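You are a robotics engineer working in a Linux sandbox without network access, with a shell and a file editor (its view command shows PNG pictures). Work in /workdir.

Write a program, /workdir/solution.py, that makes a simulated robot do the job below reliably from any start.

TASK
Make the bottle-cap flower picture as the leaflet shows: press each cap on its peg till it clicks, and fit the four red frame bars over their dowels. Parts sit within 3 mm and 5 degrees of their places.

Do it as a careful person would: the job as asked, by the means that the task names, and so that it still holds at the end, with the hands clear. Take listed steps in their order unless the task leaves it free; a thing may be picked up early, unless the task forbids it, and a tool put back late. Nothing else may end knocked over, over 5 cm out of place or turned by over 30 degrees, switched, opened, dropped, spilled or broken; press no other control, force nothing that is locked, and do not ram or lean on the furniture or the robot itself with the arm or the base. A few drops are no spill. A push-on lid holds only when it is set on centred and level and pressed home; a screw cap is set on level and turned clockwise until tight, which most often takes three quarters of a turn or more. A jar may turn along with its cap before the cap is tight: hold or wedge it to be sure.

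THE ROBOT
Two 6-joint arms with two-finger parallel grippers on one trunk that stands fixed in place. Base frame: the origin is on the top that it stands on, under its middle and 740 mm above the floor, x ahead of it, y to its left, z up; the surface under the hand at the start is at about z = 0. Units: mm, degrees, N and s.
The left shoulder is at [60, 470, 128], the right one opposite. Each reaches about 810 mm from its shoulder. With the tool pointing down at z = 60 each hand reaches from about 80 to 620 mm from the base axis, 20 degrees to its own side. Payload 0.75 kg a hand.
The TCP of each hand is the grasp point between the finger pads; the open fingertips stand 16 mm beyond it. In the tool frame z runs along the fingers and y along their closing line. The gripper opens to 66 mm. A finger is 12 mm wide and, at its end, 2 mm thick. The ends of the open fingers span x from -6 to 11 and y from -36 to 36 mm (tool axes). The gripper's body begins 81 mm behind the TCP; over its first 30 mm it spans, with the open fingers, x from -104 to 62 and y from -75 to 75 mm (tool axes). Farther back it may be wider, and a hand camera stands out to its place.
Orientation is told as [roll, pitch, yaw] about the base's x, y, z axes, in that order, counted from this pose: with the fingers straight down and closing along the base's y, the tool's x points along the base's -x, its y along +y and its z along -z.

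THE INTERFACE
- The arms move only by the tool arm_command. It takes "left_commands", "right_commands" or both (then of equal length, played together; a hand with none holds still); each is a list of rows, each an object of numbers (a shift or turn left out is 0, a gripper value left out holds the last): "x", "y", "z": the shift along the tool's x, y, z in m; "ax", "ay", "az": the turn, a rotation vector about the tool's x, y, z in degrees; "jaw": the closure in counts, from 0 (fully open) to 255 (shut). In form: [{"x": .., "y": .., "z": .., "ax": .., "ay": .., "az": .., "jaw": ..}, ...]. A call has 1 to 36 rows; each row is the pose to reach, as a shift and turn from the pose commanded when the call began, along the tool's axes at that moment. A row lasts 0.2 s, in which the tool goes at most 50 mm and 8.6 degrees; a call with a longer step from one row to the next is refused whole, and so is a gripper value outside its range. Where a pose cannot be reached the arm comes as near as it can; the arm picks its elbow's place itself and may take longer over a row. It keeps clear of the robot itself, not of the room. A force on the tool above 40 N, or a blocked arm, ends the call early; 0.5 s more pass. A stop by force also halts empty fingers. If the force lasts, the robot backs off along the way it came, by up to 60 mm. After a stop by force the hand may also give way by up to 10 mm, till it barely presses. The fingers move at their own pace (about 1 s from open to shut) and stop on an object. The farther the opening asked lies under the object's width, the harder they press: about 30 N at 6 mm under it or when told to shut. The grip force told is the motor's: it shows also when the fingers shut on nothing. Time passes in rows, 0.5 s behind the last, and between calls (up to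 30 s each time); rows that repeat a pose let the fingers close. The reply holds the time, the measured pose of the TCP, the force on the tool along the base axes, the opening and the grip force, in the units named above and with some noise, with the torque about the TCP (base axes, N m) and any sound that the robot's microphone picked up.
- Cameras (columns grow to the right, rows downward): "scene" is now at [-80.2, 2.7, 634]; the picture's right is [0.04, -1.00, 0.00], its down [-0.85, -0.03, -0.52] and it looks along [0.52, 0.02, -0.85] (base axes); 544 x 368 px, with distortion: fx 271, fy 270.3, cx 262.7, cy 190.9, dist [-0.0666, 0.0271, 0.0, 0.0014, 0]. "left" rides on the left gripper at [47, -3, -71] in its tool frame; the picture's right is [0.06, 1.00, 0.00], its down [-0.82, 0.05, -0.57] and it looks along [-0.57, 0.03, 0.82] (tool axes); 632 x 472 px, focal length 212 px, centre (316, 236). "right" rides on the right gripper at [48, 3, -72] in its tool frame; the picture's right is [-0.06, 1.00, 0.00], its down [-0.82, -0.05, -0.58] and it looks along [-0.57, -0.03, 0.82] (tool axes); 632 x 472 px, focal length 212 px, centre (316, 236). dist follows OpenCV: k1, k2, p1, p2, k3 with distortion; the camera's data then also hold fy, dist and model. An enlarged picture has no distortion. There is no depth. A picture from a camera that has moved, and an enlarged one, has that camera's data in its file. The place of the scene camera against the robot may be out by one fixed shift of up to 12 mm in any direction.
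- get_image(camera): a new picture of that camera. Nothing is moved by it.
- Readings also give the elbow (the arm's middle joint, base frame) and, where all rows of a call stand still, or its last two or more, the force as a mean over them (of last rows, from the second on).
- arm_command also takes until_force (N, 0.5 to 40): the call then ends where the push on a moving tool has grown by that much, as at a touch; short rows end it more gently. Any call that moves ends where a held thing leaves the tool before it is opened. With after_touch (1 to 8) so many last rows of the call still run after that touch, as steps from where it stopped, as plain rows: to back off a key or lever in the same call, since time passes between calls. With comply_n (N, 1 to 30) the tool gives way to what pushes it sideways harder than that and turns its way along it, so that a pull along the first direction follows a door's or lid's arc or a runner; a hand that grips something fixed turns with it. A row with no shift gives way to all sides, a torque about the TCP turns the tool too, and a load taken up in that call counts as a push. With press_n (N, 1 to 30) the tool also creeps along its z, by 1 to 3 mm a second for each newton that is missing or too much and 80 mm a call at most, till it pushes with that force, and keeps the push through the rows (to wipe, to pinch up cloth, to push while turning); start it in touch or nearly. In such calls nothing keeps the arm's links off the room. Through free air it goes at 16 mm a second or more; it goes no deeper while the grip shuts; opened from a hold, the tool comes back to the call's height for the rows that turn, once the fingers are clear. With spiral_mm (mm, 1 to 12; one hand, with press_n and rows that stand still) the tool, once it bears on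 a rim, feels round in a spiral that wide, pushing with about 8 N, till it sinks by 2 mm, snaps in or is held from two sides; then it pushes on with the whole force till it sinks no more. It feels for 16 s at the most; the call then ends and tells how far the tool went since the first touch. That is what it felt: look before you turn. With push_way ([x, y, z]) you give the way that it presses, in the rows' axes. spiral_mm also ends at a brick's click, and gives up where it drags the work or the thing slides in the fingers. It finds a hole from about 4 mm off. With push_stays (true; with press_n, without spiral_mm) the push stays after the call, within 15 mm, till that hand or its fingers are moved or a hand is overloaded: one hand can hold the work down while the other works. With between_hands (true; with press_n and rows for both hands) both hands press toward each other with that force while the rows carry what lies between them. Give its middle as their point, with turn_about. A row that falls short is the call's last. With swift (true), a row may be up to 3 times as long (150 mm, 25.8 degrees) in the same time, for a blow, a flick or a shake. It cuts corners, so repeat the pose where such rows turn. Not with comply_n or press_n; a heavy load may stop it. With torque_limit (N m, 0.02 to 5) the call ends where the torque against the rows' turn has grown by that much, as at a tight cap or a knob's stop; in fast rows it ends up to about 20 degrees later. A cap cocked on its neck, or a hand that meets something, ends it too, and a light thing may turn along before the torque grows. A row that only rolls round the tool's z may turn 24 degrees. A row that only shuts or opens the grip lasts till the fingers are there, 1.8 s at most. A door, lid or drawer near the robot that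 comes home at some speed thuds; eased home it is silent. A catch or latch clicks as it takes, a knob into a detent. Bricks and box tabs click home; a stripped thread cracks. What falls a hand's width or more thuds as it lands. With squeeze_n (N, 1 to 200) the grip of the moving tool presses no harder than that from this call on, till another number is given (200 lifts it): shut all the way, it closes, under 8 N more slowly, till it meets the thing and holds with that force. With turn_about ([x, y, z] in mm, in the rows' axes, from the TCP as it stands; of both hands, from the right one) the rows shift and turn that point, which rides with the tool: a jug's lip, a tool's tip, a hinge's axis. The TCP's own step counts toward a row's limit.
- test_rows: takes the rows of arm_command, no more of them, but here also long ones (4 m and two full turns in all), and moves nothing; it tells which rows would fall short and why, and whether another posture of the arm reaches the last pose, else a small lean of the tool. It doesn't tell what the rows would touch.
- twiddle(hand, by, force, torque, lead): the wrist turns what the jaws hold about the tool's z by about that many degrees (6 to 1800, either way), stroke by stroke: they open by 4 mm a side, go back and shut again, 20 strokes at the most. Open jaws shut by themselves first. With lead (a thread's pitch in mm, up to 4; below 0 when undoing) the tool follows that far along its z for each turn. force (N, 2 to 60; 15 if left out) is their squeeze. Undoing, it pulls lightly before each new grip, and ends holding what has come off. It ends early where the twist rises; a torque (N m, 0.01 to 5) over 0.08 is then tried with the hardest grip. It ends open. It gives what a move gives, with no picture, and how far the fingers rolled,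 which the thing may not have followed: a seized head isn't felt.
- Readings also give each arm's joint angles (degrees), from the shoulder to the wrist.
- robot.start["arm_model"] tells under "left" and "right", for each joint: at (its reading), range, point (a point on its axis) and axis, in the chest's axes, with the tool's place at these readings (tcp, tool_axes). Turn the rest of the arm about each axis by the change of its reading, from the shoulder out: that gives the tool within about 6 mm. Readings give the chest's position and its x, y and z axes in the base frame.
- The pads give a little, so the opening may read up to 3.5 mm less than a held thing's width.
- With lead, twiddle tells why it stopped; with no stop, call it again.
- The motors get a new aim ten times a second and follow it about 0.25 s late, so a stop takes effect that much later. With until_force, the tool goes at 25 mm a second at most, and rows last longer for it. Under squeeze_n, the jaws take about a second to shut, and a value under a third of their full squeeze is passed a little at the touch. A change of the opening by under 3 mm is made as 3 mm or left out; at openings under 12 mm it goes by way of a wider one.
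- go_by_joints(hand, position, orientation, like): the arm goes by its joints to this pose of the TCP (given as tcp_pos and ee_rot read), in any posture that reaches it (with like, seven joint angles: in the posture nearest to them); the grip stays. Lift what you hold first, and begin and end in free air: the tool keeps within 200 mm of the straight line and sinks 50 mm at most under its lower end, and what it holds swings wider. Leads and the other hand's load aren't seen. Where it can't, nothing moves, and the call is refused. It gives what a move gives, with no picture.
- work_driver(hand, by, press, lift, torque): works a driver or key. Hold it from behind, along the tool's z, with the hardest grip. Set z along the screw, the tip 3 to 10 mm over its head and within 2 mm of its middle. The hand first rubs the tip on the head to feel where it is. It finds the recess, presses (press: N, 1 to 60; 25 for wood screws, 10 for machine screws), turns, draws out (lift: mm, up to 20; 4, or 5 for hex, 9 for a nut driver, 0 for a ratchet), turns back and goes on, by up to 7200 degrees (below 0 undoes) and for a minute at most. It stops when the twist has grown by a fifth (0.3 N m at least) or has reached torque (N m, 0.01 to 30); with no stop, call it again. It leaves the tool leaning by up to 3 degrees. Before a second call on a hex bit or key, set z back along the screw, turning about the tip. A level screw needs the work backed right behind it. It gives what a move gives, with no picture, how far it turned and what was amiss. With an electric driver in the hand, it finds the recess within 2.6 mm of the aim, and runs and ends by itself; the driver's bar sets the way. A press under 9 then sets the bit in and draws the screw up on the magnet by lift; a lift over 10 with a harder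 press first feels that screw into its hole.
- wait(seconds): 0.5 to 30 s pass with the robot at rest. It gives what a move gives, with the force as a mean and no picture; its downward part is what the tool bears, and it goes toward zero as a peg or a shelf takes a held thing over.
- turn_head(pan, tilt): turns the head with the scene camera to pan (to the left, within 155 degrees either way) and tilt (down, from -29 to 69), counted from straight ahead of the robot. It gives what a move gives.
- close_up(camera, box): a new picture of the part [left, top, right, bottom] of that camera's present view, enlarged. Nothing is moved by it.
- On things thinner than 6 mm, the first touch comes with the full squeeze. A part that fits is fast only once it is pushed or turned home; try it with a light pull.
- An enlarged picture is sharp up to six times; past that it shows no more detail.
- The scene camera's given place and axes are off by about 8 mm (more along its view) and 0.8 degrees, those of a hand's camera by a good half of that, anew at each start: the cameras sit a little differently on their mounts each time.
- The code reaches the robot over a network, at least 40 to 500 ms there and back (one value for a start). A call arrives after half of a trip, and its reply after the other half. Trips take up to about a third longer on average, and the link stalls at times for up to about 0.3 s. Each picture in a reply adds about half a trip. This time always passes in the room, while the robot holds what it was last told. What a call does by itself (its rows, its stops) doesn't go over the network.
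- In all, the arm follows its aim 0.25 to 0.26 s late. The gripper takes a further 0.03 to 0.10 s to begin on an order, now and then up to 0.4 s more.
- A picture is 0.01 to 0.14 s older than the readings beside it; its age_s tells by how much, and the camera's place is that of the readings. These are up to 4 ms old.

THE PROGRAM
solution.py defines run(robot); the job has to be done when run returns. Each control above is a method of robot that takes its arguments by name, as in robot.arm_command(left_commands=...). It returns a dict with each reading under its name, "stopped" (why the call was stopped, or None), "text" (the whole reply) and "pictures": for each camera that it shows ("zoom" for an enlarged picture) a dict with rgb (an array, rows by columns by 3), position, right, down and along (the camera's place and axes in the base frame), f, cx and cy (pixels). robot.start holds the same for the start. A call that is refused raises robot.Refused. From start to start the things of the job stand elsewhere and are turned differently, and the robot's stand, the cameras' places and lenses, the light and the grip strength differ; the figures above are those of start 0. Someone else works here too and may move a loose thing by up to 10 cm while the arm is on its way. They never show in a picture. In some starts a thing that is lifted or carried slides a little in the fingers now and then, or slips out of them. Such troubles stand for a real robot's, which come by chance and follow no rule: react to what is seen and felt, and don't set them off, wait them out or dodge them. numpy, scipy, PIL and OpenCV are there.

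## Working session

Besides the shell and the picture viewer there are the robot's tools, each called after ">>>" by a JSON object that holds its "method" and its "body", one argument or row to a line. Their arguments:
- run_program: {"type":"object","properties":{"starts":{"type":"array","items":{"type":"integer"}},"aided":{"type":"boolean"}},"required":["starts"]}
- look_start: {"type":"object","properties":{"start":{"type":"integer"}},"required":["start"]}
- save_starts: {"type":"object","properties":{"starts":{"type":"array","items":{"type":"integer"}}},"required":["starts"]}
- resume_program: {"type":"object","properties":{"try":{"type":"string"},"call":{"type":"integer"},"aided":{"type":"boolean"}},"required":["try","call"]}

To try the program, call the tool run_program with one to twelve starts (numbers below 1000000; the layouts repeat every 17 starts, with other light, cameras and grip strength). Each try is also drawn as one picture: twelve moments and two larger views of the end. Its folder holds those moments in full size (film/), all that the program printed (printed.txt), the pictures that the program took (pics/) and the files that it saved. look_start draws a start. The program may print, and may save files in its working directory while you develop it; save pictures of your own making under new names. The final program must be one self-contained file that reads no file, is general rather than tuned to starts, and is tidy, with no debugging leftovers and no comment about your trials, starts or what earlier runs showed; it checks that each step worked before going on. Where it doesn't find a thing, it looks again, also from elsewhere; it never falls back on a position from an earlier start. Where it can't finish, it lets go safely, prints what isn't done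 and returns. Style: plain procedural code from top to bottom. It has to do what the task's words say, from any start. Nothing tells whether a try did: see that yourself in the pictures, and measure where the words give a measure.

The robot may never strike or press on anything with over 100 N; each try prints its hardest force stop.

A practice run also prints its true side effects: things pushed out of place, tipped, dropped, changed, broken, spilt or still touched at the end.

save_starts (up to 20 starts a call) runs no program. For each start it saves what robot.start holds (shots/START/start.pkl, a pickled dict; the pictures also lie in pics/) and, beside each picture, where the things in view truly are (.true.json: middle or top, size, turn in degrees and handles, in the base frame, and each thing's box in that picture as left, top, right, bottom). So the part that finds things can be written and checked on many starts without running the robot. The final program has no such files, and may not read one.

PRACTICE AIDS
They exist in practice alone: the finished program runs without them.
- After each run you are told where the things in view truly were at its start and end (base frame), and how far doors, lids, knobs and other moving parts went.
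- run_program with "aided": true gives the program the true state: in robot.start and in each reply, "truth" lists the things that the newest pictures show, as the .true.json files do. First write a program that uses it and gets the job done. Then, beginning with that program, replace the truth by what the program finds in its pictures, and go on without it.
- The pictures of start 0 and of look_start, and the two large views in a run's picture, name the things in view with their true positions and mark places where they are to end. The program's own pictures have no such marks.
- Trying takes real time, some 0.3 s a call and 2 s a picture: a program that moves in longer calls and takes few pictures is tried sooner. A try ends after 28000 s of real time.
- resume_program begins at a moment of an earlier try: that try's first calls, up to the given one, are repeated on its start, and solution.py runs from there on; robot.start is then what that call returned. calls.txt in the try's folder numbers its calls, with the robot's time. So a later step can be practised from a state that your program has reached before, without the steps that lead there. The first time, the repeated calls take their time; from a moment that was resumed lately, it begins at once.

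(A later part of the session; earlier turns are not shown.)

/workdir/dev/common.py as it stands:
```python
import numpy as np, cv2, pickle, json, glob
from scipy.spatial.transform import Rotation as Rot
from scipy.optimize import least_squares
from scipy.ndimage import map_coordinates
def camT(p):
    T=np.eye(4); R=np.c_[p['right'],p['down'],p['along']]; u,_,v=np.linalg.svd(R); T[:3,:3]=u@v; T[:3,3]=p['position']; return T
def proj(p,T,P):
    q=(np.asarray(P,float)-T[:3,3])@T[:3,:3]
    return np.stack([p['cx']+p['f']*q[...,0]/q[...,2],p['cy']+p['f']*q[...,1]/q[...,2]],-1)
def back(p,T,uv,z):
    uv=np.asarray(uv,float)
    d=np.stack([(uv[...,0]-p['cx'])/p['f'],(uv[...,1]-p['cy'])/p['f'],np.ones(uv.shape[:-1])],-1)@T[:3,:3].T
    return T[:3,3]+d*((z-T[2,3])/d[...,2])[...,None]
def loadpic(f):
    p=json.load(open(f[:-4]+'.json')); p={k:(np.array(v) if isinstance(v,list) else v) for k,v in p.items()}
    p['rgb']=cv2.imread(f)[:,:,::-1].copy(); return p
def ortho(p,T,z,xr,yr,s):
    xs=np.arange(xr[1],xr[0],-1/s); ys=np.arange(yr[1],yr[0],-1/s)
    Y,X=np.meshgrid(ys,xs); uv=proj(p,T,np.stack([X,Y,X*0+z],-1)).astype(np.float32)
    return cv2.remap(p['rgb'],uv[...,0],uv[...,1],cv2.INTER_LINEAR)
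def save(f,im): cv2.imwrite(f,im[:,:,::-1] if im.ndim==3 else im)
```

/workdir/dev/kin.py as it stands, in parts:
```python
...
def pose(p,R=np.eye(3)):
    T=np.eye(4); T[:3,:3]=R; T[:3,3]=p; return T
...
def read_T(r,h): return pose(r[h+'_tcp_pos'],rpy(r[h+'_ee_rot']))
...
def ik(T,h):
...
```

>>> {"method": "run_program", "body": {
  "starts": [0,1]
}}

```text
start 0: the program crashed; ended at 48 s after 45 calls; force stops 0; side effects: none; picture: runs/005_start0/film.png
truly, at the start (base frame, mm): long frame bar middle [376.0, 196.0, 7.0], turned -1.0 degrees; long frame bar middle [320.0, -280.0, 7.0], turned -1.0 degrees; short frame bar middle [417.0, 378.0, 7.0], turned 97.0 degrees; short frame bar middle [400.0, -327.0, 7.0], turned -3.0 degrees; yellow bottle cap middle [407.0, -430.0, 7.0], turned -97.0 degrees; yellow bottle cap middle [506.0, 290.0, 7.0], turned -109.0 degrees; violet bottle cap middle [318.0, -427.0, 7.0], turned -2.0 degrees; violet bottle cap middle [222.0, 270.0, 7.0], turned 40.0 degrees; violet bottle cap middle [285.0, 250.0, 7.0], turned -93.0 degrees; violet bottle cap middle [340.0, -499.0, 7.0], turned -58.0 degrees; violet bottle cap middle [117.0, -327.0, 7.0], turned 17.0 degrees; white bottle cap middle [475.0, -222.0, 7.0], turned -1.0 degrees; white bottle cap middle [625.0, -354.0, 7.0], turned 30.0 degrees; white bottle cap middle [344.0, 310.0, 7.0], turned -132.0 degrees; white bottle cap middle [474.0, 479.0, 7.0], turned -78.0 degrees; white bottle cap middle [506.0, 77.0, 7.0], turned 180.0 degrees
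truly, at the end (base frame, mm): long frame bar middle [376.0, 196.0, 7.0], turned -1.0 degrees; long frame bar middle [320.0, -280.0, 7.0], turned -1.0 degrees; short frame bar middle [417.0, 378.0, 7.0], turned 97.0 degrees; short frame bar middle [400.0, -327.0, 7.0], turned -3.0 degrees; yellow bottle cap middle [407.0, -430.0, 7.0], turned -97.0 degrees; yellow bottle cap middle [506.0, 290.0, 7.0], turned -109.0 degrees; violet bottle cap middle [318.0, -427.0, 7.0], turned -2.0 degrees; violet bottle cap middle [222.0, 270.0, 7.0], turned 40.0 degrees; violet bottle cap middle [285.0, 250.0, 7.0], turned -93.0 degrees; violet bottle cap middle [340.0, -499.0, 7.0], turned -58.0 degrees; violet bottle cap middle [117.0, -327.0, 7.0], turned 17.0 degrees; white bottle cap middle [475.0, -222.0, 7.0], turned -1.0 degrees; white bottle cap middle [344.0, 310.0, 7.0], turned -132.0 degrees; white bottle cap middle [474.0, 479.0, 7.0], turned -78.0 degrees; white bottle cap middle [506.0, 77.0, 7.0], turned 180.0 degrees; white bottle cap middle [273.0, 484.0, 7.0], turned -138.0 degrees
Traceback (most recent call last):
  File "solution.py", line 63, in run
    rows(h,[fk(q0+amp*s,h) for s in (1,1,-.85,-.85,.7,.7,-.55,-.55,.4,.4,-.25,-.25,0)],'dither')
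    ~~~~^^^^^^^^^^^^^^^^^^^^^^^^^^^^^^^^^^^^^^^^^^^^^^^^^^^^^^^^^^^^^^^^^^^^^^^^^^^^^^^^^^^^^^^^
  File "solution.py", line 48, in rows
    r=robot.arm_command(**{h+'_commands':out},**kw); CMD[h]=Ts[-1]
Refused: row 1 steps farther than a row can; nothing moved

start 1: the program ran to its end; ended at 299 s after 227 calls; force stops 0; side effects: none; picture: runs/005_start1/film.png
truly, at the start (base frame, mm): long frame bar middle [350.0, 185.0, 7.0], turned -2.0 degrees; long frame bar middle [389.0, -233.0, 7.0], turned 1.0 degrees; short frame bar middle [371.0, 323.0, 7.0], turned -177.0 degrees; short frame bar middle [387.0, -315.0, 7.0], turned -12.0 degrees; yellow bottle cap middle [182.0, -197.0, 7.0], turned 154.0 degrees; yellow bottle cap middle [290.0, 272.0, 7.0], turned 174.0 degrees; violet bottle cap middle [573.0, -307.0, 7.0], turned -73.0 degrees; violet bottle cap middle [322.0, 376.0, 7.0], turned -133.0 degrees; violet bottle cap middle [232.0, 273.0, 7.0], turned 115.0 degrees; violet bottle cap middle [300.0, -477.0, 7.0], turned -133.0 degrees; violet bottle cap middle [602.0, -397.0, 7.0], turned 87.0 degrees; white bottle cap middle [368.0, -452.0, 7.0], turned -60.0 degrees; white bottle cap middle [447.0, -470.0, 7.0], turned 75.0 degrees; white bottle cap middle [491.0, 438.0, 7.0], turned -95.0 degrees; white bottle cap middle [372.0, 240.0, 7.0], turned -32.0 degrees; white bottle cap middle [472.0, 254.0, 7.0], turned -126.0 degrees
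truly, at the end (base frame, mm): long frame bar middle [350.0, 185.0, 7.0], turned -2.0 degrees; long frame bar middle [389.0, -233.0, 7.0], turned 1.0 degrees; short frame bar middle [371.0, 323.0, 7.0], turned -177.0 degrees; short frame bar middle [387.0, -315.0, 7.0], turned -12.0 degrees; yellow bottle cap middle [182.0, -197.0, 7.0], turned 154.0 degrees; yellow bottle cap middle [290.0, 272.0, 7.0], turned 174.0 degrees; violet bottle cap middle [573.0, -307.0, 7.0], turned -73.0 degrees; violet bottle cap middle [322.0, 376.0, 7.0], turned -133.0 degrees; violet bottle cap middle [232.0, 273.0, 7.0], turned 115.0 degrees; violet bottle cap middle [300.0, -477.0, 7.0], turned -133.0 degrees; violet bottle cap middle [602.0, -397.0, 7.0], turned 87.0 degrees; white bottle cap middle [368.0, -452.0, 7.0], turned -60.0 degrees; white bottle cap middle [447.0, -470.0, 7.0], turned 75.0 degrees; white bottle cap middle [491.0, 438.0, 7.0], turned -95.0 degrees; white bottle cap middle [372.0, 240.0, 7.0], turned -32.0 degrees; white bottle cap middle [472.0, 254.0, 7.0], turned -126.0 degrees
```

```bash
cd /workdir/dev; cat > k3.py <<'E'
from common import *; from kin import *
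np.set_printoptions(suppress=True,linewidth=180,precision=2)
L=pickle.load(open('../runs/005_start1/log.pkl','rb'))
q0=ik(L[2][2],'right')
n=0
for tag,h,C,r in L[2:]:
    if tag=='img': continue
    if tag=='go' and n>0: break
    n+=1
    if n>62: break
    q=ik(read_T(r,h),h); c=ik(C,h)
    print(tag[:4],r['t'],'c',np.degrees(c-q0),'q',np.degrees(q-q0),'e',np.degrees(q-c),np.array(r['right_force']).round(0))
E
python3 k3.py
```

```text
go 3.3 c [0. 0. 0. 0. 0. 0.] q [-0.06  0.48 -0.   -0.04  0.23  0.45] e [-0.06  0.48 -0.   -0.04  0.23  0.45] [0. 0. 2.]
wait 4.7 c [0. 0. 0. 0. 0. 0.] q [-0.06  0.48  0.13 -0.04  0.09  0.35] e [-0.06  0.48  0.13 -0.04  0.09  0.35] [0. 1. 2.]
wait 7.6 c [0. 0. 0. 0. 0. 0.] q [-0.07  0.54  0.16 -0.03  0.1   0.34] e [-0.07  0.54  0.16 -0.03  0.1   0.34] [0. 1. 3.]
wait 13.4 c [0. 0. 0. 0. 0. 0.] q [-0.08  0.58  0.33 -0.01  0.1   0.32] e [-0.08  0.58  0.33 -0.01  0.1   0.32] [-1. -0.  0.]
tri 14.4 c [ 0.  0.  0.  0.  0. -0.] q [-0.08  0.58  0.35 -0.01  0.07  0.32] e [-0.08  0.58  0.35 -0.01  0.07  0.32] [-1. -0.  2.]
tri 16.0 c [0.2  0.38 0.3  0.25 0.25 0.25] q [-0.06  0.71  0.94  0.23 -0.27  0.19] e [-0.26  0.34  0.64 -0.02 -0.52 -0.06] [0. 1. 2.]
tri 17.0 c [0.4  0.75 0.6  0.5  0.5  0.5 ] q [0.01 1.12 1.15 0.55 0.29 0.4 ] e [-0.39  0.37  0.55  0.05 -0.21 -0.1 ] [-2. -3.  2.]
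tri 18.7 c [0.6  1.12 0.9  0.75 0.75 0.75] q [0.28 1.52 1.22 0.73 0.51 0.63] e [-0.32  0.39  0.32 -0.02 -0.24 -0.12] [2. 1. 2.]
tri 19.7 c [0.8 1.5 1.2 1.  1.  1. ] q [0.37 1.9  1.38 1.13 0.83 0.64] e [-0.43  0.4   0.18  0.13 -0.17 -0.36] [-0. -0.  2.]
tri 21.3 c [0.6  1.12 0.9  0.75 0.75 0.75] q [0.38 2.04 1.32 0.92 0.68 0.69] e [-0.22  0.91  0.42  0.17 -0.07 -0.06] [ 0. -1.  1.]
tri 22.4 c [0.4  0.75 0.6  0.5  0.5  0.5 ] q [0.38 1.95 1.42 0.5  0.7  0.66] e [-0.02  1.2   0.82  0.    0.2   0.16] [-4. -4. -2.]
tri 23.9 c [0.2  0.38 0.3  0.25 0.25 0.25] q [0.37 2.   1.   0.43 0.58 0.38] e [0.17 1.62 0.7  0.18 0.33 0.13] [-1. -2. -2.]
tri 24.9 c [ 0.  0.  0.  0.  0. -0.] q [0.31 1.89 0.9  0.16 0.1  0.27] e [0.31 1.89 0.9  0.16 0.1  0.27] [-2. -2. -3.]
tri 26.5 c [-0.2  -0.38 -0.3  -0.25 -0.25 -0.25] q [ 0.04  1.89  0.55  0.   -0.04  0.13] e [0.24 2.27 0.85 0.25 0.21 0.38] [-0.  1. -4.]
tri 27.5 c [-0.4  -0.75 -0.6  -0.5  -0.5  -0.5 ] q [ 0.02  1.39  0.27 -0.41 -0.32 -0.3 ] e [0.42 2.14 0.87 0.09 0.18 0.2 ] [-0.  0. -4.]
tri 29.0 c [-0.6  -1.12 -0.9  -0.75 -0.75 -0.75] q [-0.38  1.2  -0.22 -0.47 -0.35 -0.68] e [0.22 2.32 0.68 0.28 0.4  0.07] [-0.  1. -3.]
tri 30.1 c [-0.8 -1.5 -1.2 -1.  -1.  -1. ] q [-0.44  0.57 -0.39 -0.97 -0.82 -0.83] e [0.36 2.07 0.81 0.03 0.18 0.17] [ 0.  2. -3.]
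tri 31.8 c [-0.6  -1.12 -0.9  -0.75 -0.75 -0.75] q [-0.42  0.46 -0.37 -0.89 -1.14 -0.72] e [ 0.18  1.59  0.53 -0.14 -0.39  0.03] [4. 6. 0.]
tri 32.8 c [-0.4  -0.75 -0.6  -0.5  -0.5  -0.5 ] q [-0.44  0.43 -0.15 -0.55 -0.74 -0.62] e [-0.04  1.18  0.45 -0.05 -0.24 -0.12] [2. 3. 0.]
tri 34.4 c [-0.2  -0.38 -0.3  -0.25 -0.25 -0.25] q [-0.4   0.49 -0.2  -0.3  -0.17 -0.64] e [-0.2   0.87  0.1  -0.05  0.08 -0.39] [1. 1. 1.]
tri 35.4 c [ 0.  0.  0.  0.  0. -0.] q [-0.39  0.52  0.51 -0.05 -0.32 -0.58] e [-0.39  0.52  0.51 -0.05 -0.32 -0.58] [2. 2. 3.]
tri 37.0 c [0.2  0.38 0.3  0.25 0.25 0.25] q [-0.31  0.88  0.6   0.35  0.3  -0.08] e [-0.51  0.51  0.3   0.1   0.05 -0.33] [-1. -2.  1.]
tri 38.0 c [0.4  0.75 0.6  0.5  0.5  0.5 ] q [0.05 1.29 0.63 0.33 0.56 0.28] e [-0.35  0.54  0.03 -0.17  0.06 -0.22] [-0. -1.  2.]
tri 39.6 c [0.6  1.12 0.9  0.75 0.75 0.75] q [0.17 1.54 1.07 0.74 0.84 0.42] e [-0.43  0.41  0.17 -0.01  0.09 -0.33] [2. 1. 2.]
tri 40.7 c [0.8 1.5 1.2 1.  1.  1. ] q [0.58 1.83 1.58 0.82 0.73 0.71] e [-0.22  0.33  0.38 -0.18 -0.27 -0.29] [-1. -0.  1.]
kick 42.4 c [-1.6  3.  -2.4 -2.  -2.   2. ] q [-1.41  3.41 -1.11 -1.85 -2.11  1.54] e [ 0.19  0.41  1.29  0.15 -0.11 -0.46] [-6. -8.  1.]
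dith 45.8 c [ 0.  0.  0.  0.  0. -0.] q [-0.06  1.27  0.57  0.04 -0.14 -0.07] e [-0.06  1.27  0.57  0.04 -0.14 -0.07] [-0. -1. -1.]
kick 46.9 c [ 1.6 -3.   2.4  2.   2.  -2. ] q [ 1.26 -0.94  2.47  1.92  1.67 -1.79] e [-0.34  2.06  0.07 -0.08 -0.33  0.21] [ 6.  9. -1.]
dith 50.4 c [ 0.  0.  0.  0.  0. -0.] q [-0.1   1.25  0.61 -0.04  0.15 -0.19] e [-0.1   1.25  0.61 -0.04  0.15 -0.19] [-0. -2. -2.]
kick 51.5 c [-1.6 -3.   2.4  2.   2.  -2. ] q [-1.25 -0.91  2.2   1.82  1.91 -1.57] e [ 0.35  2.09 -0.2  -0.18 -0.09  0.43] [ 5.  8. -0.]
dith 54.9 c [ 0.  0.  0.  0.  0. -0.] q [-0.15  1.44  0.39  0.04 -0.13 -0.16] e [-0.15  1.44  0.39  0.04 -0.13 -0.16] [3. 3. 0.]
kick 56.0 c [ 1.6  3.  -2.4  2.   2.  -2. ] q [ 1.43  3.38 -1.22  1.98  1.74 -1.52] e [-0.17  0.38  1.18 -0.02 -0.26  0.48] [-6. -8. -1.]
dith 59.5 c [ 0.  0.  0.  0.  0. -0.] q [0.13 1.09 0.43 0.14 0.07 0.1 ] e [0.13 1.09 0.43 0.14 0.07 0.1 ] [-0.  0.  0.]
kick 60.6 c [ 1.6  3.   2.4  2.  -2.   2. ] q [ 1.54  3.27  2.96  1.85 -2.32  1.87] e [-0.06  0.27  0.56 -0.15 -0.32 -0.13] [-2. -1.  1.]
dith 64.0 c [ 0.  0.  0.  0.  0. -0.] q [-0.11  1.16  0.51 -0.07 -0.06 -0.1 ] e [-0.11  1.16  0.51 -0.07 -0.06 -0.1 ] [2. 1. 0.]
kick 65.1 c [ 1.6  3.   2.4 -2.  -2.   2. ] q [ 1.35  3.55  2.21 -1.62 -1.66  1.72] e [-0.25  0.55 -0.19  0.38  0.34 -0.28] [1. 0. 2.]
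dith 68.6 c [ 0.  0.  0.  0.  0. -0.] q [ 0.02  1.24  0.44  0.03 -0.18  0.01] e [ 0.02  1.24  0.44  0.03 -0.18  0.01] [ 2.  3. -1.]
rand 69.8 c [ 0.76 -0.35  1.69  1.4  -0.76 -0.17] q [ 0.56  1.21  1.51  1.21 -0.62 -0.1 ] e [-0.2   1.56 -0.17 -0.19  0.15  0.07] [ 5.  5. -0.]
wait 72.6 c [ 0.76 -0.35  1.69  1.4  -0.76 -0.17] q [ 0.61  1.16  1.66  1.32 -0.73 -0.08] e [-0.15  1.51 -0.03 -0.08  0.04  0.09] [5. 5. 1.]
rand 73.7 c [-0.1   1.63 -0.16  1.2   0.04  1.3 ] q [ 0.32  2.1   0.93  1.34 -0.14  0.94] e [ 0.42  0.47  1.09  0.13 -0.18 -0.36] [-6. -8. -0.]
rand 74.8 c [-1.17  0.39  0.04  0.19 -1.2   1.19] q [-0.9   2.16  0.66  0.4  -0.95  1.01] e [ 0.27  1.77  0.62  0.21  0.24 -0.17] [ 1.  1. -2.]
rand 75.9 c [-0.35  0.92 -1.11  1.28 -0.26 -0.22] q [-0.54  2.1   0.22  1.18 -0.72  0.4 ] e [-0.18  1.17  1.33 -0.1  -0.46  0.63] [-2. -4. -2.]
rand 77.1 c [ 0.68 -0.38  1.63  0.27 -0.85 -0.52] q [ 0.52  1.86  1.43  0.31 -0.81 -0.05] e [-0.15  2.25 -0.19  0.04  0.03  0.47] [ 6.  9. -1.]
wait 79.9 c [ 0.68 -0.38  1.63  0.27 -0.85 -0.52] q [ 0.52  1.78  1.54  0.31 -0.84 -0.05] e [-0.15  2.16 -0.08  0.04  0.01  0.47] [ 6.  7. -1.]
rand 81.1 c [-0.01 -1.54 -1.07  0.12 -0.72  0.99] q [ 0.36  0.43 -0.03  0.28 -0.72  0.6 ] e [ 0.37  1.96  1.04  0.15 -0.   -0.39] [ 0.  0. -3.]
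rand 82.2 c [ 0.69 -0.12 -1.51  0.18 -1.15 -1.38] q [ 0.5   0.46 -0.46  0.11 -1.22 -0.52] e [-0.18  0.59  1.05 -0.07 -0.07  0.85] [-4. -6. -2.]
rand 83.3 c [-0.96 -1.88  0.51 -1.36 -1.18  0.23] q [-0.66  0.07  0.77 -1.17 -1.36 -0.29] e [ 0.29  1.94  0.26  0.18 -0.17 -0.53] [6. 9. 0.]
rand 84.4 c [-1.1  -0.45 -0.77  0.96  1.02 -1.11] q [-0.67  0.15 -0.06  0.9   1.16 -0.94] e [ 0.43  0.59  0.71 -0.06  0.14  0.17] [-7. -6. -1.]
wait 87.2 c [-1.1  -0.45 -0.77  0.96  1.02 -1.11] q [-0.74  0.22 -0.23  1.1   1.24 -1.04] e [0.36 0.67 0.54 0.14 0.22 0.06] [-3. -4.  0.]
rand 88.3 c [-0.03 -0.8   0.77  0.23  1.08 -1.45] q [-0.38  0.22  1.02  0.35  0.84 -0.95] e [-0.35  1.02  0.25  0.11 -0.24  0.5 ] [2. 4. 1.]
rand 89.3 c [-0.01  1.94  0.59 -0.71  0.27  0.65] q [-0.33  2.47  1.   -0.38  0.47  0.14] e [-0.32  0.53  0.41  0.33  0.2  -0.52] [-3. -3.  2.]
rand 90.4 c [ 1.05  1.95 -1.8   0.54 -0.26 -1.03] q [ 0.85  2.55 -0.84  0.31 -0.23 -0.82] e [-0.21  0.61  0.96 -0.23  0.02  0.21] [-5. -7.  0.]
rand 91.4 c [ 0.6   0.27 -0.82 -0.12  0.88 -0.35] q [ 0.86  2.38 -0.72  0.05  0.54 -0.76] e [ 0.25  2.11  0.11  0.18 -0.34 -0.41] [ 5.  8. -1.]
wait 94.3 c [ 0.6   0.27 -0.82 -0.12  0.88 -0.35] q [ 0.84  2.23 -0.53  0.05  0.51 -0.78] e [ 0.23  1.96  0.29  0.17 -0.38 -0.43] [ 5.  7. -1.]
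rand 95.3 c [ 1.2   1.12  0.49 -0.53  1.37 -0.89] q [ 0.81  2.24  0.13 -0.14  1.45 -0.77] e [-0.39  1.12 -0.36  0.39  0.08  0.12] [2. 2. 2.]
rand 96.3 c [-0.9   2.13 -0.76  1.47  1.42  0.15] q [-0.62  2.75 -0.06  1.18  1.53 -0.05] e [ 0.28  0.62  0.7  -0.29  0.11 -0.19] [-5. -8. -1.]
rand 97.4 c [ 0.41  0.04 -1.05  1.02 -0.1   0.01] q [ 0.19  2.14 -0.27  1.1   0.15  0.06] e [-0.22  2.1   0.77  0.08  0.25  0.05] [ 0. -0. -3.]
rand 98.4 c [ 0.32  0.56 -1.33  0.   -1.12 -0.24] q [ 0.22  2.07 -0.63  0.16 -0.75  0.08] e [-0.11  1.5   0.7   0.16  0.37  0.33] [-1.  0. -1.]
wait 101.3 c [ 0.32  0.56 -1.33  0.   -1.12 -0.24] q [ 0.24  2.01 -0.67  0.14 -0.95  0.1 ] e [-0.09  1.45  0.66  0.14  0.17  0.35] [ 1.  2. -1.]
rand 102.5 c [ 0.49 -0.71 -0.32 -1.06 -1.24 -0.42] q [ 0.25  1.51 -0.53 -0.71 -0.83 -0.3 ] e [-0.24  2.22 -0.2   0.35  0.41  0.12] [ 7.  9. -1.]
rand 103.5 c [ 0.44  0.47 -1.13  1.24 -0.87  0.96] q [ 0.28  1.24 -0.31  0.94 -0.82  0.77] e [-0.16  0.77  0.82 -0.3   0.05 -0.19] [-4. -6. -2.]
rand 104.6 c [0.34 1.99 0.97 0.12 0.46 0.  ] q [0.26 2.42 1.05 0.33 0.22 0.18] e [-0.08  0.43  0.07  0.21 -0.24  0.18] [0. 2. 2.]
```

```bash
cd /workdir/dev; cat > trk.py <<'E'
import numpy as np, cv2
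from scipy.spatial.transform import Rotation as Rot
BOARD_TOP=8.0
HALF=np.array([114.6,159.5]); RING_R=21.04
def _flower(x,y,a): return [(x,y)]+[(x+38*np.cos(t),y+38*np.sin(t)) for t in np.radians(a-72*np.arange(5))]
PEGS=np.array(_flower(30,74,10)+_flower(34,-52,-10)+[(-40,8),(-42,-112)])
def view(p):
    R=np.c_[p['right'],p['down'],p['along']]; u,_,v=np.linalg.svd(R); T=np.eye(4); T[:3,:3]=u@v; T[:3,3]=p['position']
    rgb=np.asarray(p['rgb'])
    return dict(T=T,f=p['f'],c=np.array([p['cx'],p['cy']])-0.5,rgb=rgb,img=cv2.GaussianBlur(rgb.astype(np.float32),(0,0),0.7))
def apply(T,P): return np.asarray(P,float)@T[:3,:3].T+T[:3,3]
def pix(v,Q): return v['c']+v['f']*Q[...,:2]/np.maximum(Q[...,2:],1e-3)
def sample(img,uv):
    uv=np.asarray(uv,np.float32); s=uv.shape[:-1]; m=uv.reshape(s[0],-1,2)
    return cv2.remap(img,m[...,0],m[...,1],cv2.INTER_LINEAR,borderMode=cv2.BORDER_REPLICATE).reshape(*s,-1)
def step(x):
    D=np.eye(4); D[:3,:3]=Rot.from_rotvec(x[3:]).as_matrix(); D[:3,3]=x[:3]; return D
def unstep(D): return np.r_[D[:3,3],Rot.from_matrix(D[:3,:3]).as_rotvec()]
def find_edges(v,X,P,tang,out,reach_mm,accept,gap=2.5):
    """X: object -> camera. Returns index, pixel, normal."""
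    Q=apply(X,P); uv=pix(v,Q); t=pix(v,apply(X,P+0.05*tang))-uv
    n=np.c_[t[:,1],-t[:,0]]/(np.linalg.norm(t,axis=1)[:,None]+1e-12)
    n*=np.sign(((pix(v,apply(X,P+0.05*out))-uv)*n).sum(1))[:,None]
    H,W=v['img'].shape[:2]
    idx=np.nonzero((Q[:,2]>12)&(uv.min(1)>4)&(uv[:,0]<W-5)&(uv[:,1]<H-5))[0]
    if not len(idx): return idx,uv[idx],n[idx],0
    uv,n=uv[idx],n[idx]; reach=np.clip(reach_mm*v['f']/Q[idx,2],1.5,45)
    g=int(gap*2); m=int(2*reach.max())+g+1; d=np.arange(-m,m+1)*0.5
    prof=sample(v['img'],uv[:,None]+d[None,:,None]*n[:,None])
    a,b=prof[:,:-2*g],prof[:,2*g:]; d=d[g:-g]
    way=(b-a)/(np.linalg.norm(b-a,axis=2,keepdims=True)+1e-6)
    slope=((prof[:,g+1:-g+1]-prof[:,g-1:-g-1])*way).sum(2)
    peak=np.zeros(slope.shape,bool); peak[:,1:-1]=(slope[:,1:-1]>=slope[:,:-2])&(slope[:,1:-1]>slope[:,2:])
    good=peak&accept(a,b)&(abs(d)<=reach[:,None])
    score=np.where(good,slope*(1-0.5*(d/reach[:,None])**2),0); j=score.argmax(1); k=np.nonzero(score.max(1)>1.5)[0]; j=j[k]
    s0,s1,s2=slope[k,j-1],slope[k,j],slope[k,j+1]
    off=d[j]+0.25*(s0-s2)/np.minimum(s0-2*s1+s2,-1e-6)
    return idx[k],uv[k]+off[:,None]*n[k],n[k],len(idx)
def solve(obs,X,X0,sig,scale):
    """obs: (view,P,uv,n); X object->camera; prior about X0 with sig in the camera frame."""
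    for _ in range(4):
        A=np.diag(1/np.square(sig)); b=-A@unstep(X@np.linalg.inv(X0)); R=[]
        for v,P,uv,n in obs:
            Q=apply(X,P); r=((pix(v,Q)-uv)*n).sum(1)
            G=np.c_[n,-(n*Q[:,:2]).sum(1)/Q[:,2]]*v['f']/Q[:,2:]; J=np.c_[G,np.cross(Q,G)]
            s=np.maximum(scale*v['f']/Q[:,2],0.4); w=1/(1+(r/s)**2)**2/s**2
            A+=J.T@(J*w[:,None]); b-=J.T@(r*w); R.append(r)
        X=step(np.linalg.solve(A,b))@X
    return X,np.linalg.inv(A),np.concatenate(R)
def logs(c): return np.log(c+6)
def ring_edge(a,b):
    d=logs(a)-logs(b); l=logs(b)
    return (d[...,1]<-0.2)&(d[...,2]-d[...,1]>0.13)&(d[...,0]-d[...,1]>0.06)&(abs(l[...,0]-l[...,1])<0.25)&(abs(l[...,2]-l[...,1])<0.2)
def rim_edge(a,b):
    d=logs(b)-logs(a); l=logs(a)
    return (d[...,2]<-0.2)&(d[...,1]>-1.4)&(abs(l[...,0]-l[...,1])<0.25)&(abs(l[...,2]-l[...,1])<0.2)&(d[...,0]-d[...,1]<0.45)
def board_marks():
    t=np.linspace(0,2*np.pi,60,endpoint=False); n=np.c_[np.cos(t),np.sin(t),0*t]
    P=np.vstack([np.r_[c,BOARD_TOP]+RING_R*n for c in PEGS]); N=np.tile(n,(14,1))
    free=(np.linalg.norm(P[:,None,:2]-PEGS,axis=2)<RING_R+1.5).sum(1)<2
    s=np.linspace(-.98,.98,60); E=[];M=[]
    for nx,ny in ((1,0),(-1,0),(0,1),(0,-1)):
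        E.append(np.c_[(np.array([nx,ny])+s[:,None]*[ny,nx])*HALF,s*0+BOARD_TOP]); M.append(np.tile([nx,ny,0.],(60,1)))
    return [(P[free],N[free],ring_edge),(np.vstack(E),np.vstack(M),rim_edge)]
MARKS=board_marks()
def track_board(views,X0,reaches=(10,6,3,1.5,0.8),sig=(30,30,30,.1,.1,.1)):
    X=X0
    for reach in reaches:
        obs=[]; tried=0
        for v in views:
            for P,N,acc in MARKS:
                i,uv,n,m=find_edges(v,X,P,np.cross([0,0,1],N),N,reach,acc); obs.append((v,P[i],uv,n)); tried+=m
        X,C,r=solve(obs,X,X0,np.array(sig),reach*0.4)
    return X,C,r,tried
E
cat > k4.py <<'E'
from common import *; from kin import *; import trk, time, sys
np.set_printoptions(suppress=True,linewidth=180,precision=2)
L=pickle.load(open(sys.argv[1]+'/log.pkl','rb'))
from scipy.ndimage import label
# board from the scene picture
p=L[0][3]['pictures']['scene']; v=trk.view(p); T=v['T']
o=ortho(p,T,8,(100,550),(-250,250),1).astype(float); m=((np.minimum(o[...,0],o[...,2])>o[...,1]*1.1)&(o[...,1]>40))
m=cv2.morphologyEx(m.astype(np.uint8),cv2.MORPH_CLOSE,np.ones((25,25))); 
tm=np.zeros((231,321),np.float32)
for c in trk.PEGS: cv2.circle(tm,(int(160-c[1]),int(115-c[0])),21,1,-1)
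s=cv2.matchTemplate(m.astype(np.float32),tm,cv2.TM_CCOEFF_NORMED); j,i=cv2.minMaxLoc(s)[3]; B=pose([550-i-115,250-j-160,0]); print(B[:3,3])
out=[]; rng=np.random.default_rng(0)
for k,(tag,h,C,r) in enumerate(L):
    if tag!='img': continue
    v=trk.view(r['pictures'][h]); X0=np.linalg.inv(v['T'])@B; t=time.time()
    best=None
    for tr in range(12):
        X,Cv,res,tried=trk.track_board([v],trk.step(np.r_[rng.normal(0,8,3),rng.normal(0,.03,3)]*(tr>0))@X0)
        n=(abs(res)<0.7).sum()
        if best is None or n>best[0]: best=(n,X,Cv,res,tried)
        if n>0.55*tried: break
    n,X,Cv,res,tried=best
    E=np.linalg.inv(v['T'])@B@np.linalg.inv(X)
    print(h,tr,n,tried,round(np.median(abs(res)),2),E[:3,3],np.degrees(trk.unstep(E)[3:]),np.sqrt(np.diag(Cv))*[1,1,1,57,57,57])
    out.append(dict(h=h,cam=np.linalg.inv(X),T=v['T'],read=L[k-1][3],C=C,tag=L[k-1][0],q=n/tried))
pickle.dump((B,out),open(sys.argv[1]+'/trk.pkl','wb'))
E
time python3 k4.py ../runs/005_start1
```

```text
[358. -27.   0.]
right 7 537 800 0.12 [-21.89   3.54   3.03] [ 1.42 -2.84 -9.7 ] [0.09 0.1  0.04 0.03 0.03 0.02]
right 11 61 828 0.17 [ 10.35   0.74 -11.59] [-0.62 -2.14  3.  ] [0.41 0.44 0.14 0.13 0.14 0.09]
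right 11 79 841 0.39 [-32.6    5.19  -5.07] [ 3.18  2.22 -2.05] [0.3  0.43 0.1  0.12 0.07 0.07]
right 11 77 825 0.62 [-38.36   5.94  -3.04] [ 1.96  2.85 -4.16] [0.34 0.32 0.14 0.1  0.11 0.09]
right 11 49 796 0.59 [-22.84 -13.88  17.69] [-1.5   0.67 -3.03] [0.5  0.32 0.13 0.09 0.12 0.06]
right 11 57 797 0.71 [-42.23  -0.67   0.66] [-0.76  5.12 -6.35] [0.31 0.63 0.25 0.2  0.09 0.08]
right 11 51 801 0.26 [  4.55   2.04 -10.25] [ 1.06 -0.31  0.78] [0.48 0.67 0.23 0.2  0.17 0.12]
right 11 62 781 0.35 [-19.33 -20.03  19.42] [-1.88  0.04 -1.19] [0.31 0.4  0.11 0.1  0.07 0.07]
right 11 56 813 0.2 [16.01 -2.15 -6.3 ] [ 0.39 -3.95 -0.97] [0.39 0.72 0.21 0.2  0.12 0.1 ]
right 11 53 825 0.23 [  8.52  -5.71 -13.06] [-1.81 -0.2  -1.25] [0.57 0.45 0.2  0.13 0.18 0.12]
right 11 63 840 0.22 [ 17.58   0.19 -11.17] [-1.38 -3.75  2.28] [0.38 0.51 0.22 0.15 0.13 0.08]
right 11 55 880 0.33 [ -7.16 -35.4  -10.02] [-5.52 -1.3   3.96] [0.98 1.79 0.5  0.51 0.26 0.09]
right 11 66 880 0.18 [ 20.58   3.17 -12.8 ] [ 0.58 -2.1   3.69] [1.18 0.94 0.71 0.21 0.21 0.12]
right 11 54 880 0.36 [ 10.81 -20.18 -24.59] [-1.22 -0.22 -2.87] [0.61 0.48 0.22 0.12 0.12 0.08]
right 11 77 817 0.11 [ 36.18  30.41 -16.24] [  2.96 -10.5   -3.52] [0.69 1.06 0.55 0.25 0.13 0.05]
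right 11 70 714 0.41 [-11.61   6.93  -0.5 ] [ 3.91  1.33 -0.2 ] [0.62 0.63 0.32 0.16 0.15 0.07]
right 11 302 694 0.11 [-14.91   7.86  11.66] [-4.69 -1.47 -9.13] [0.13 0.13 0.07 0.04 0.05 0.03]
right 11 101 794 0.64 [-23.39  14.65  12.46] [-1.46  4.59 -7.37] [0.26 0.37 0.17 0.13 0.08 0.07]
right 11 471 700 0.11 [-9.78  8.97  7.62] [-2.58 -4.95 -6.29] [0.14 0.18 0.11 0.05 0.04 0.03]
right 11 82 808 0.52 [-25.72 -16.51  -9.78] [ 2.6   2.15 -2.69] [0.68 0.68 0.2  0.22 0.19 0.16]
right 11 86 779 0.13 [-34.04  13.39 -11.16] [ 1.75  3.14 -7.92] [0.49 0.66 0.26 0.19 0.13 0.09]
right 11 60 738 0.28 [ 26.34 -16.79  -5.64] [-8.08 -1.29 -5.27] [0.6  0.42 0.21 0.11 0.15 0.06]
right 11 82 880 0.3 [-35.05  21.56  -1.  ] [ 2.94 -0.01 -2.2 ] [1.05 0.54 0.21 0.11 0.2  0.11]
right 11 80 752 0.19 [ 9.42 14.69 26.94] [ 2.18 -5.05 -4.97] [0.93 1.13 0.25 0.27 0.22 0.12]
right 11 55 850 0.21 [ 16.81 -17.59   3.83] [-5.49  0.15  3.41] [0.63 1.04 0.27 0.3  0.18 0.09]
right 11 86 853 0.28 [-0.05 22.52  6.51] [-2.3  -0.51 -2.48] [0.53 1.17 0.46 0.33 0.15 0.11]
right 11 95 836 0.25 [ 10.39 -11.41 -13.55] [ 1.38 -1.2  -1.78] [0.81 0.51 0.37 0.17 0.15 0.13]
right 11 120 732 0.12 [ -0.95   9.94 -15.22] [-5.27  0.49 -8.45] [1.15 1.07 0.41 0.22 0.23 0.07]
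right 5 589 880 0.13 [-23.7   -3.98  -4.53] [ 4.93 -0.62 -9.38] [0.16 0.12 0.05 0.03 0.04 0.02]
right 11 74 847 0.31 [ 1.72  8.82 -7.96] [1.55 2.79 2.36] [0.6  0.64 0.27 0.15 0.13 0.1 ]
right 11 59 880 0.32 [-16.65   6.42   1.7 ] [-1.76  5.54 -0.11] [0.58 0.56 0.17 0.13 0.15 0.11]
right 6 602 880 0.14 [-22.55   9.5    7.12] [-0.65 -4.05 -8.98] [0.19 0.21 0.09 0.05 0.04 0.02]
right 11 68 813 0.24 [ -3.16   1.92 -10.82] [ 0.41  3.03 -3.57] [0.54 0.55 0.26 0.14 0.13 0.1 ]
left 2 633 847 0.11 [ 0.32 10.12 16.03] [ 0.51 -2.67 -3.29] [0.12 0.16 0.08 0.04 0.03 0.02]
left 0 552 796 0.1 [ 3.3   9.74 17.95] [-1.41 -1.3  -4.96] [0.08 0.07 0.04 0.02 0.02 0.02]
left 0 642 878 0.12 [ 8.96  6.17 16.79] [-2.43 -1.93 -3.36] [0.08 0.07 0.04 0.02 0.02 0.01]
left 10 668 845 0.1 [ 6.16  7.82 17.46] [-2.32 -1.42 -4.2 ] [0.17 0.13 0.06 0.03 0.04 0.03]
left 3 545 864 0.1 [ 1.4  10.58 16.67] [-0.63 -2.63 -3.57] [0.16 0.14 0.11 0.03 0.04 0.03]
left 0 558 880 0.12 [-5.21 10.48 17.29] [ 2.39 -1.98 -3.63] [0.14 0.13 0.05 0.03 0.04 0.02]
left 11 454 854 0.1 [ 1.81 12.18 16.79] [-1.74 -1.51 -4.78] [0.08 0.07 0.07 0.02 0.03 0.02]
left 0 524 621 0.09 [-17.13   1.24   2.93] [ 4.9   1.9  -0.66] [0.15 0.17 0.08 0.04 0.04 0.03]
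left 0 596 880 0.12 [-8.98 14.06 13.92] [ 1.36 -1.79 -4.84] [0.13 0.15 0.07 0.04 0.03 0.02]
left 1 510 877 0.15 [-6.47 11.54 17.37] [ 0.81 -1.73 -4.99] [0.11 0.2  0.09 0.05 0.03 0.02]
left 0 620 880 0.14 [ 4.93  4.   20.91] [-2.25 -0.2  -5.12] [0.19 0.14 0.09 0.03 0.04 0.03]
left 0 518 779 0.11 [-0.3   9.86 19.8 ] [-0.56 -0.2  -5.78] [0.1  0.1  0.04 0.03 0.03 0.03]
left 0 578 880 0.13 [-3.01 14.01 15.91] [-0.15 -1.93 -4.99] [0.09 0.09 0.07 0.02 0.02 0.02]
left 1 618 837 0.12 [-10.04   9.63  16.53] [ 2.43 -1.04 -4.74] [0.11 0.14 0.07 0.04 0.03 0.01]
left 0 573 790 0.09 [-17.26   5.62   4.57] [ 4.9   0.77 -1.77] [0.13 0.15 0.08 0.03 0.03 0.02]
left 0 479 733 0.11 [-14.12   9.56  14.28] [ 3.04 -0.59 -4.82] [0.1  0.12 0.06 0.04 0.03 0.02]
left 0 499 559 0.1 [-18.29  -2.6    7.49] [ 4.67  3.07 -1.88] [0.1  0.12 0.05 0.04 0.03 0.02]
left 2 598 813 0.11 [ 0.24  7.88 19.83] [-0.37 -1.23 -5.21] [0.07 0.1  0.05 0.03 0.02 0.02]
left 0 593 880 0.13 [ 8.16  5.02 18.21] [-3.2  -0.37 -4.36] [0.1  0.07 0.08 0.02 0.03 0.02]
left 0 499 839 0.11 [-2.   11.83 17.96] [-0.3  -1.52 -5.19] [0.07 0.08 0.05 0.02 0.02 0.02]
real	0m15.215s
user	0m15.244s
sys	0m0.136s
```

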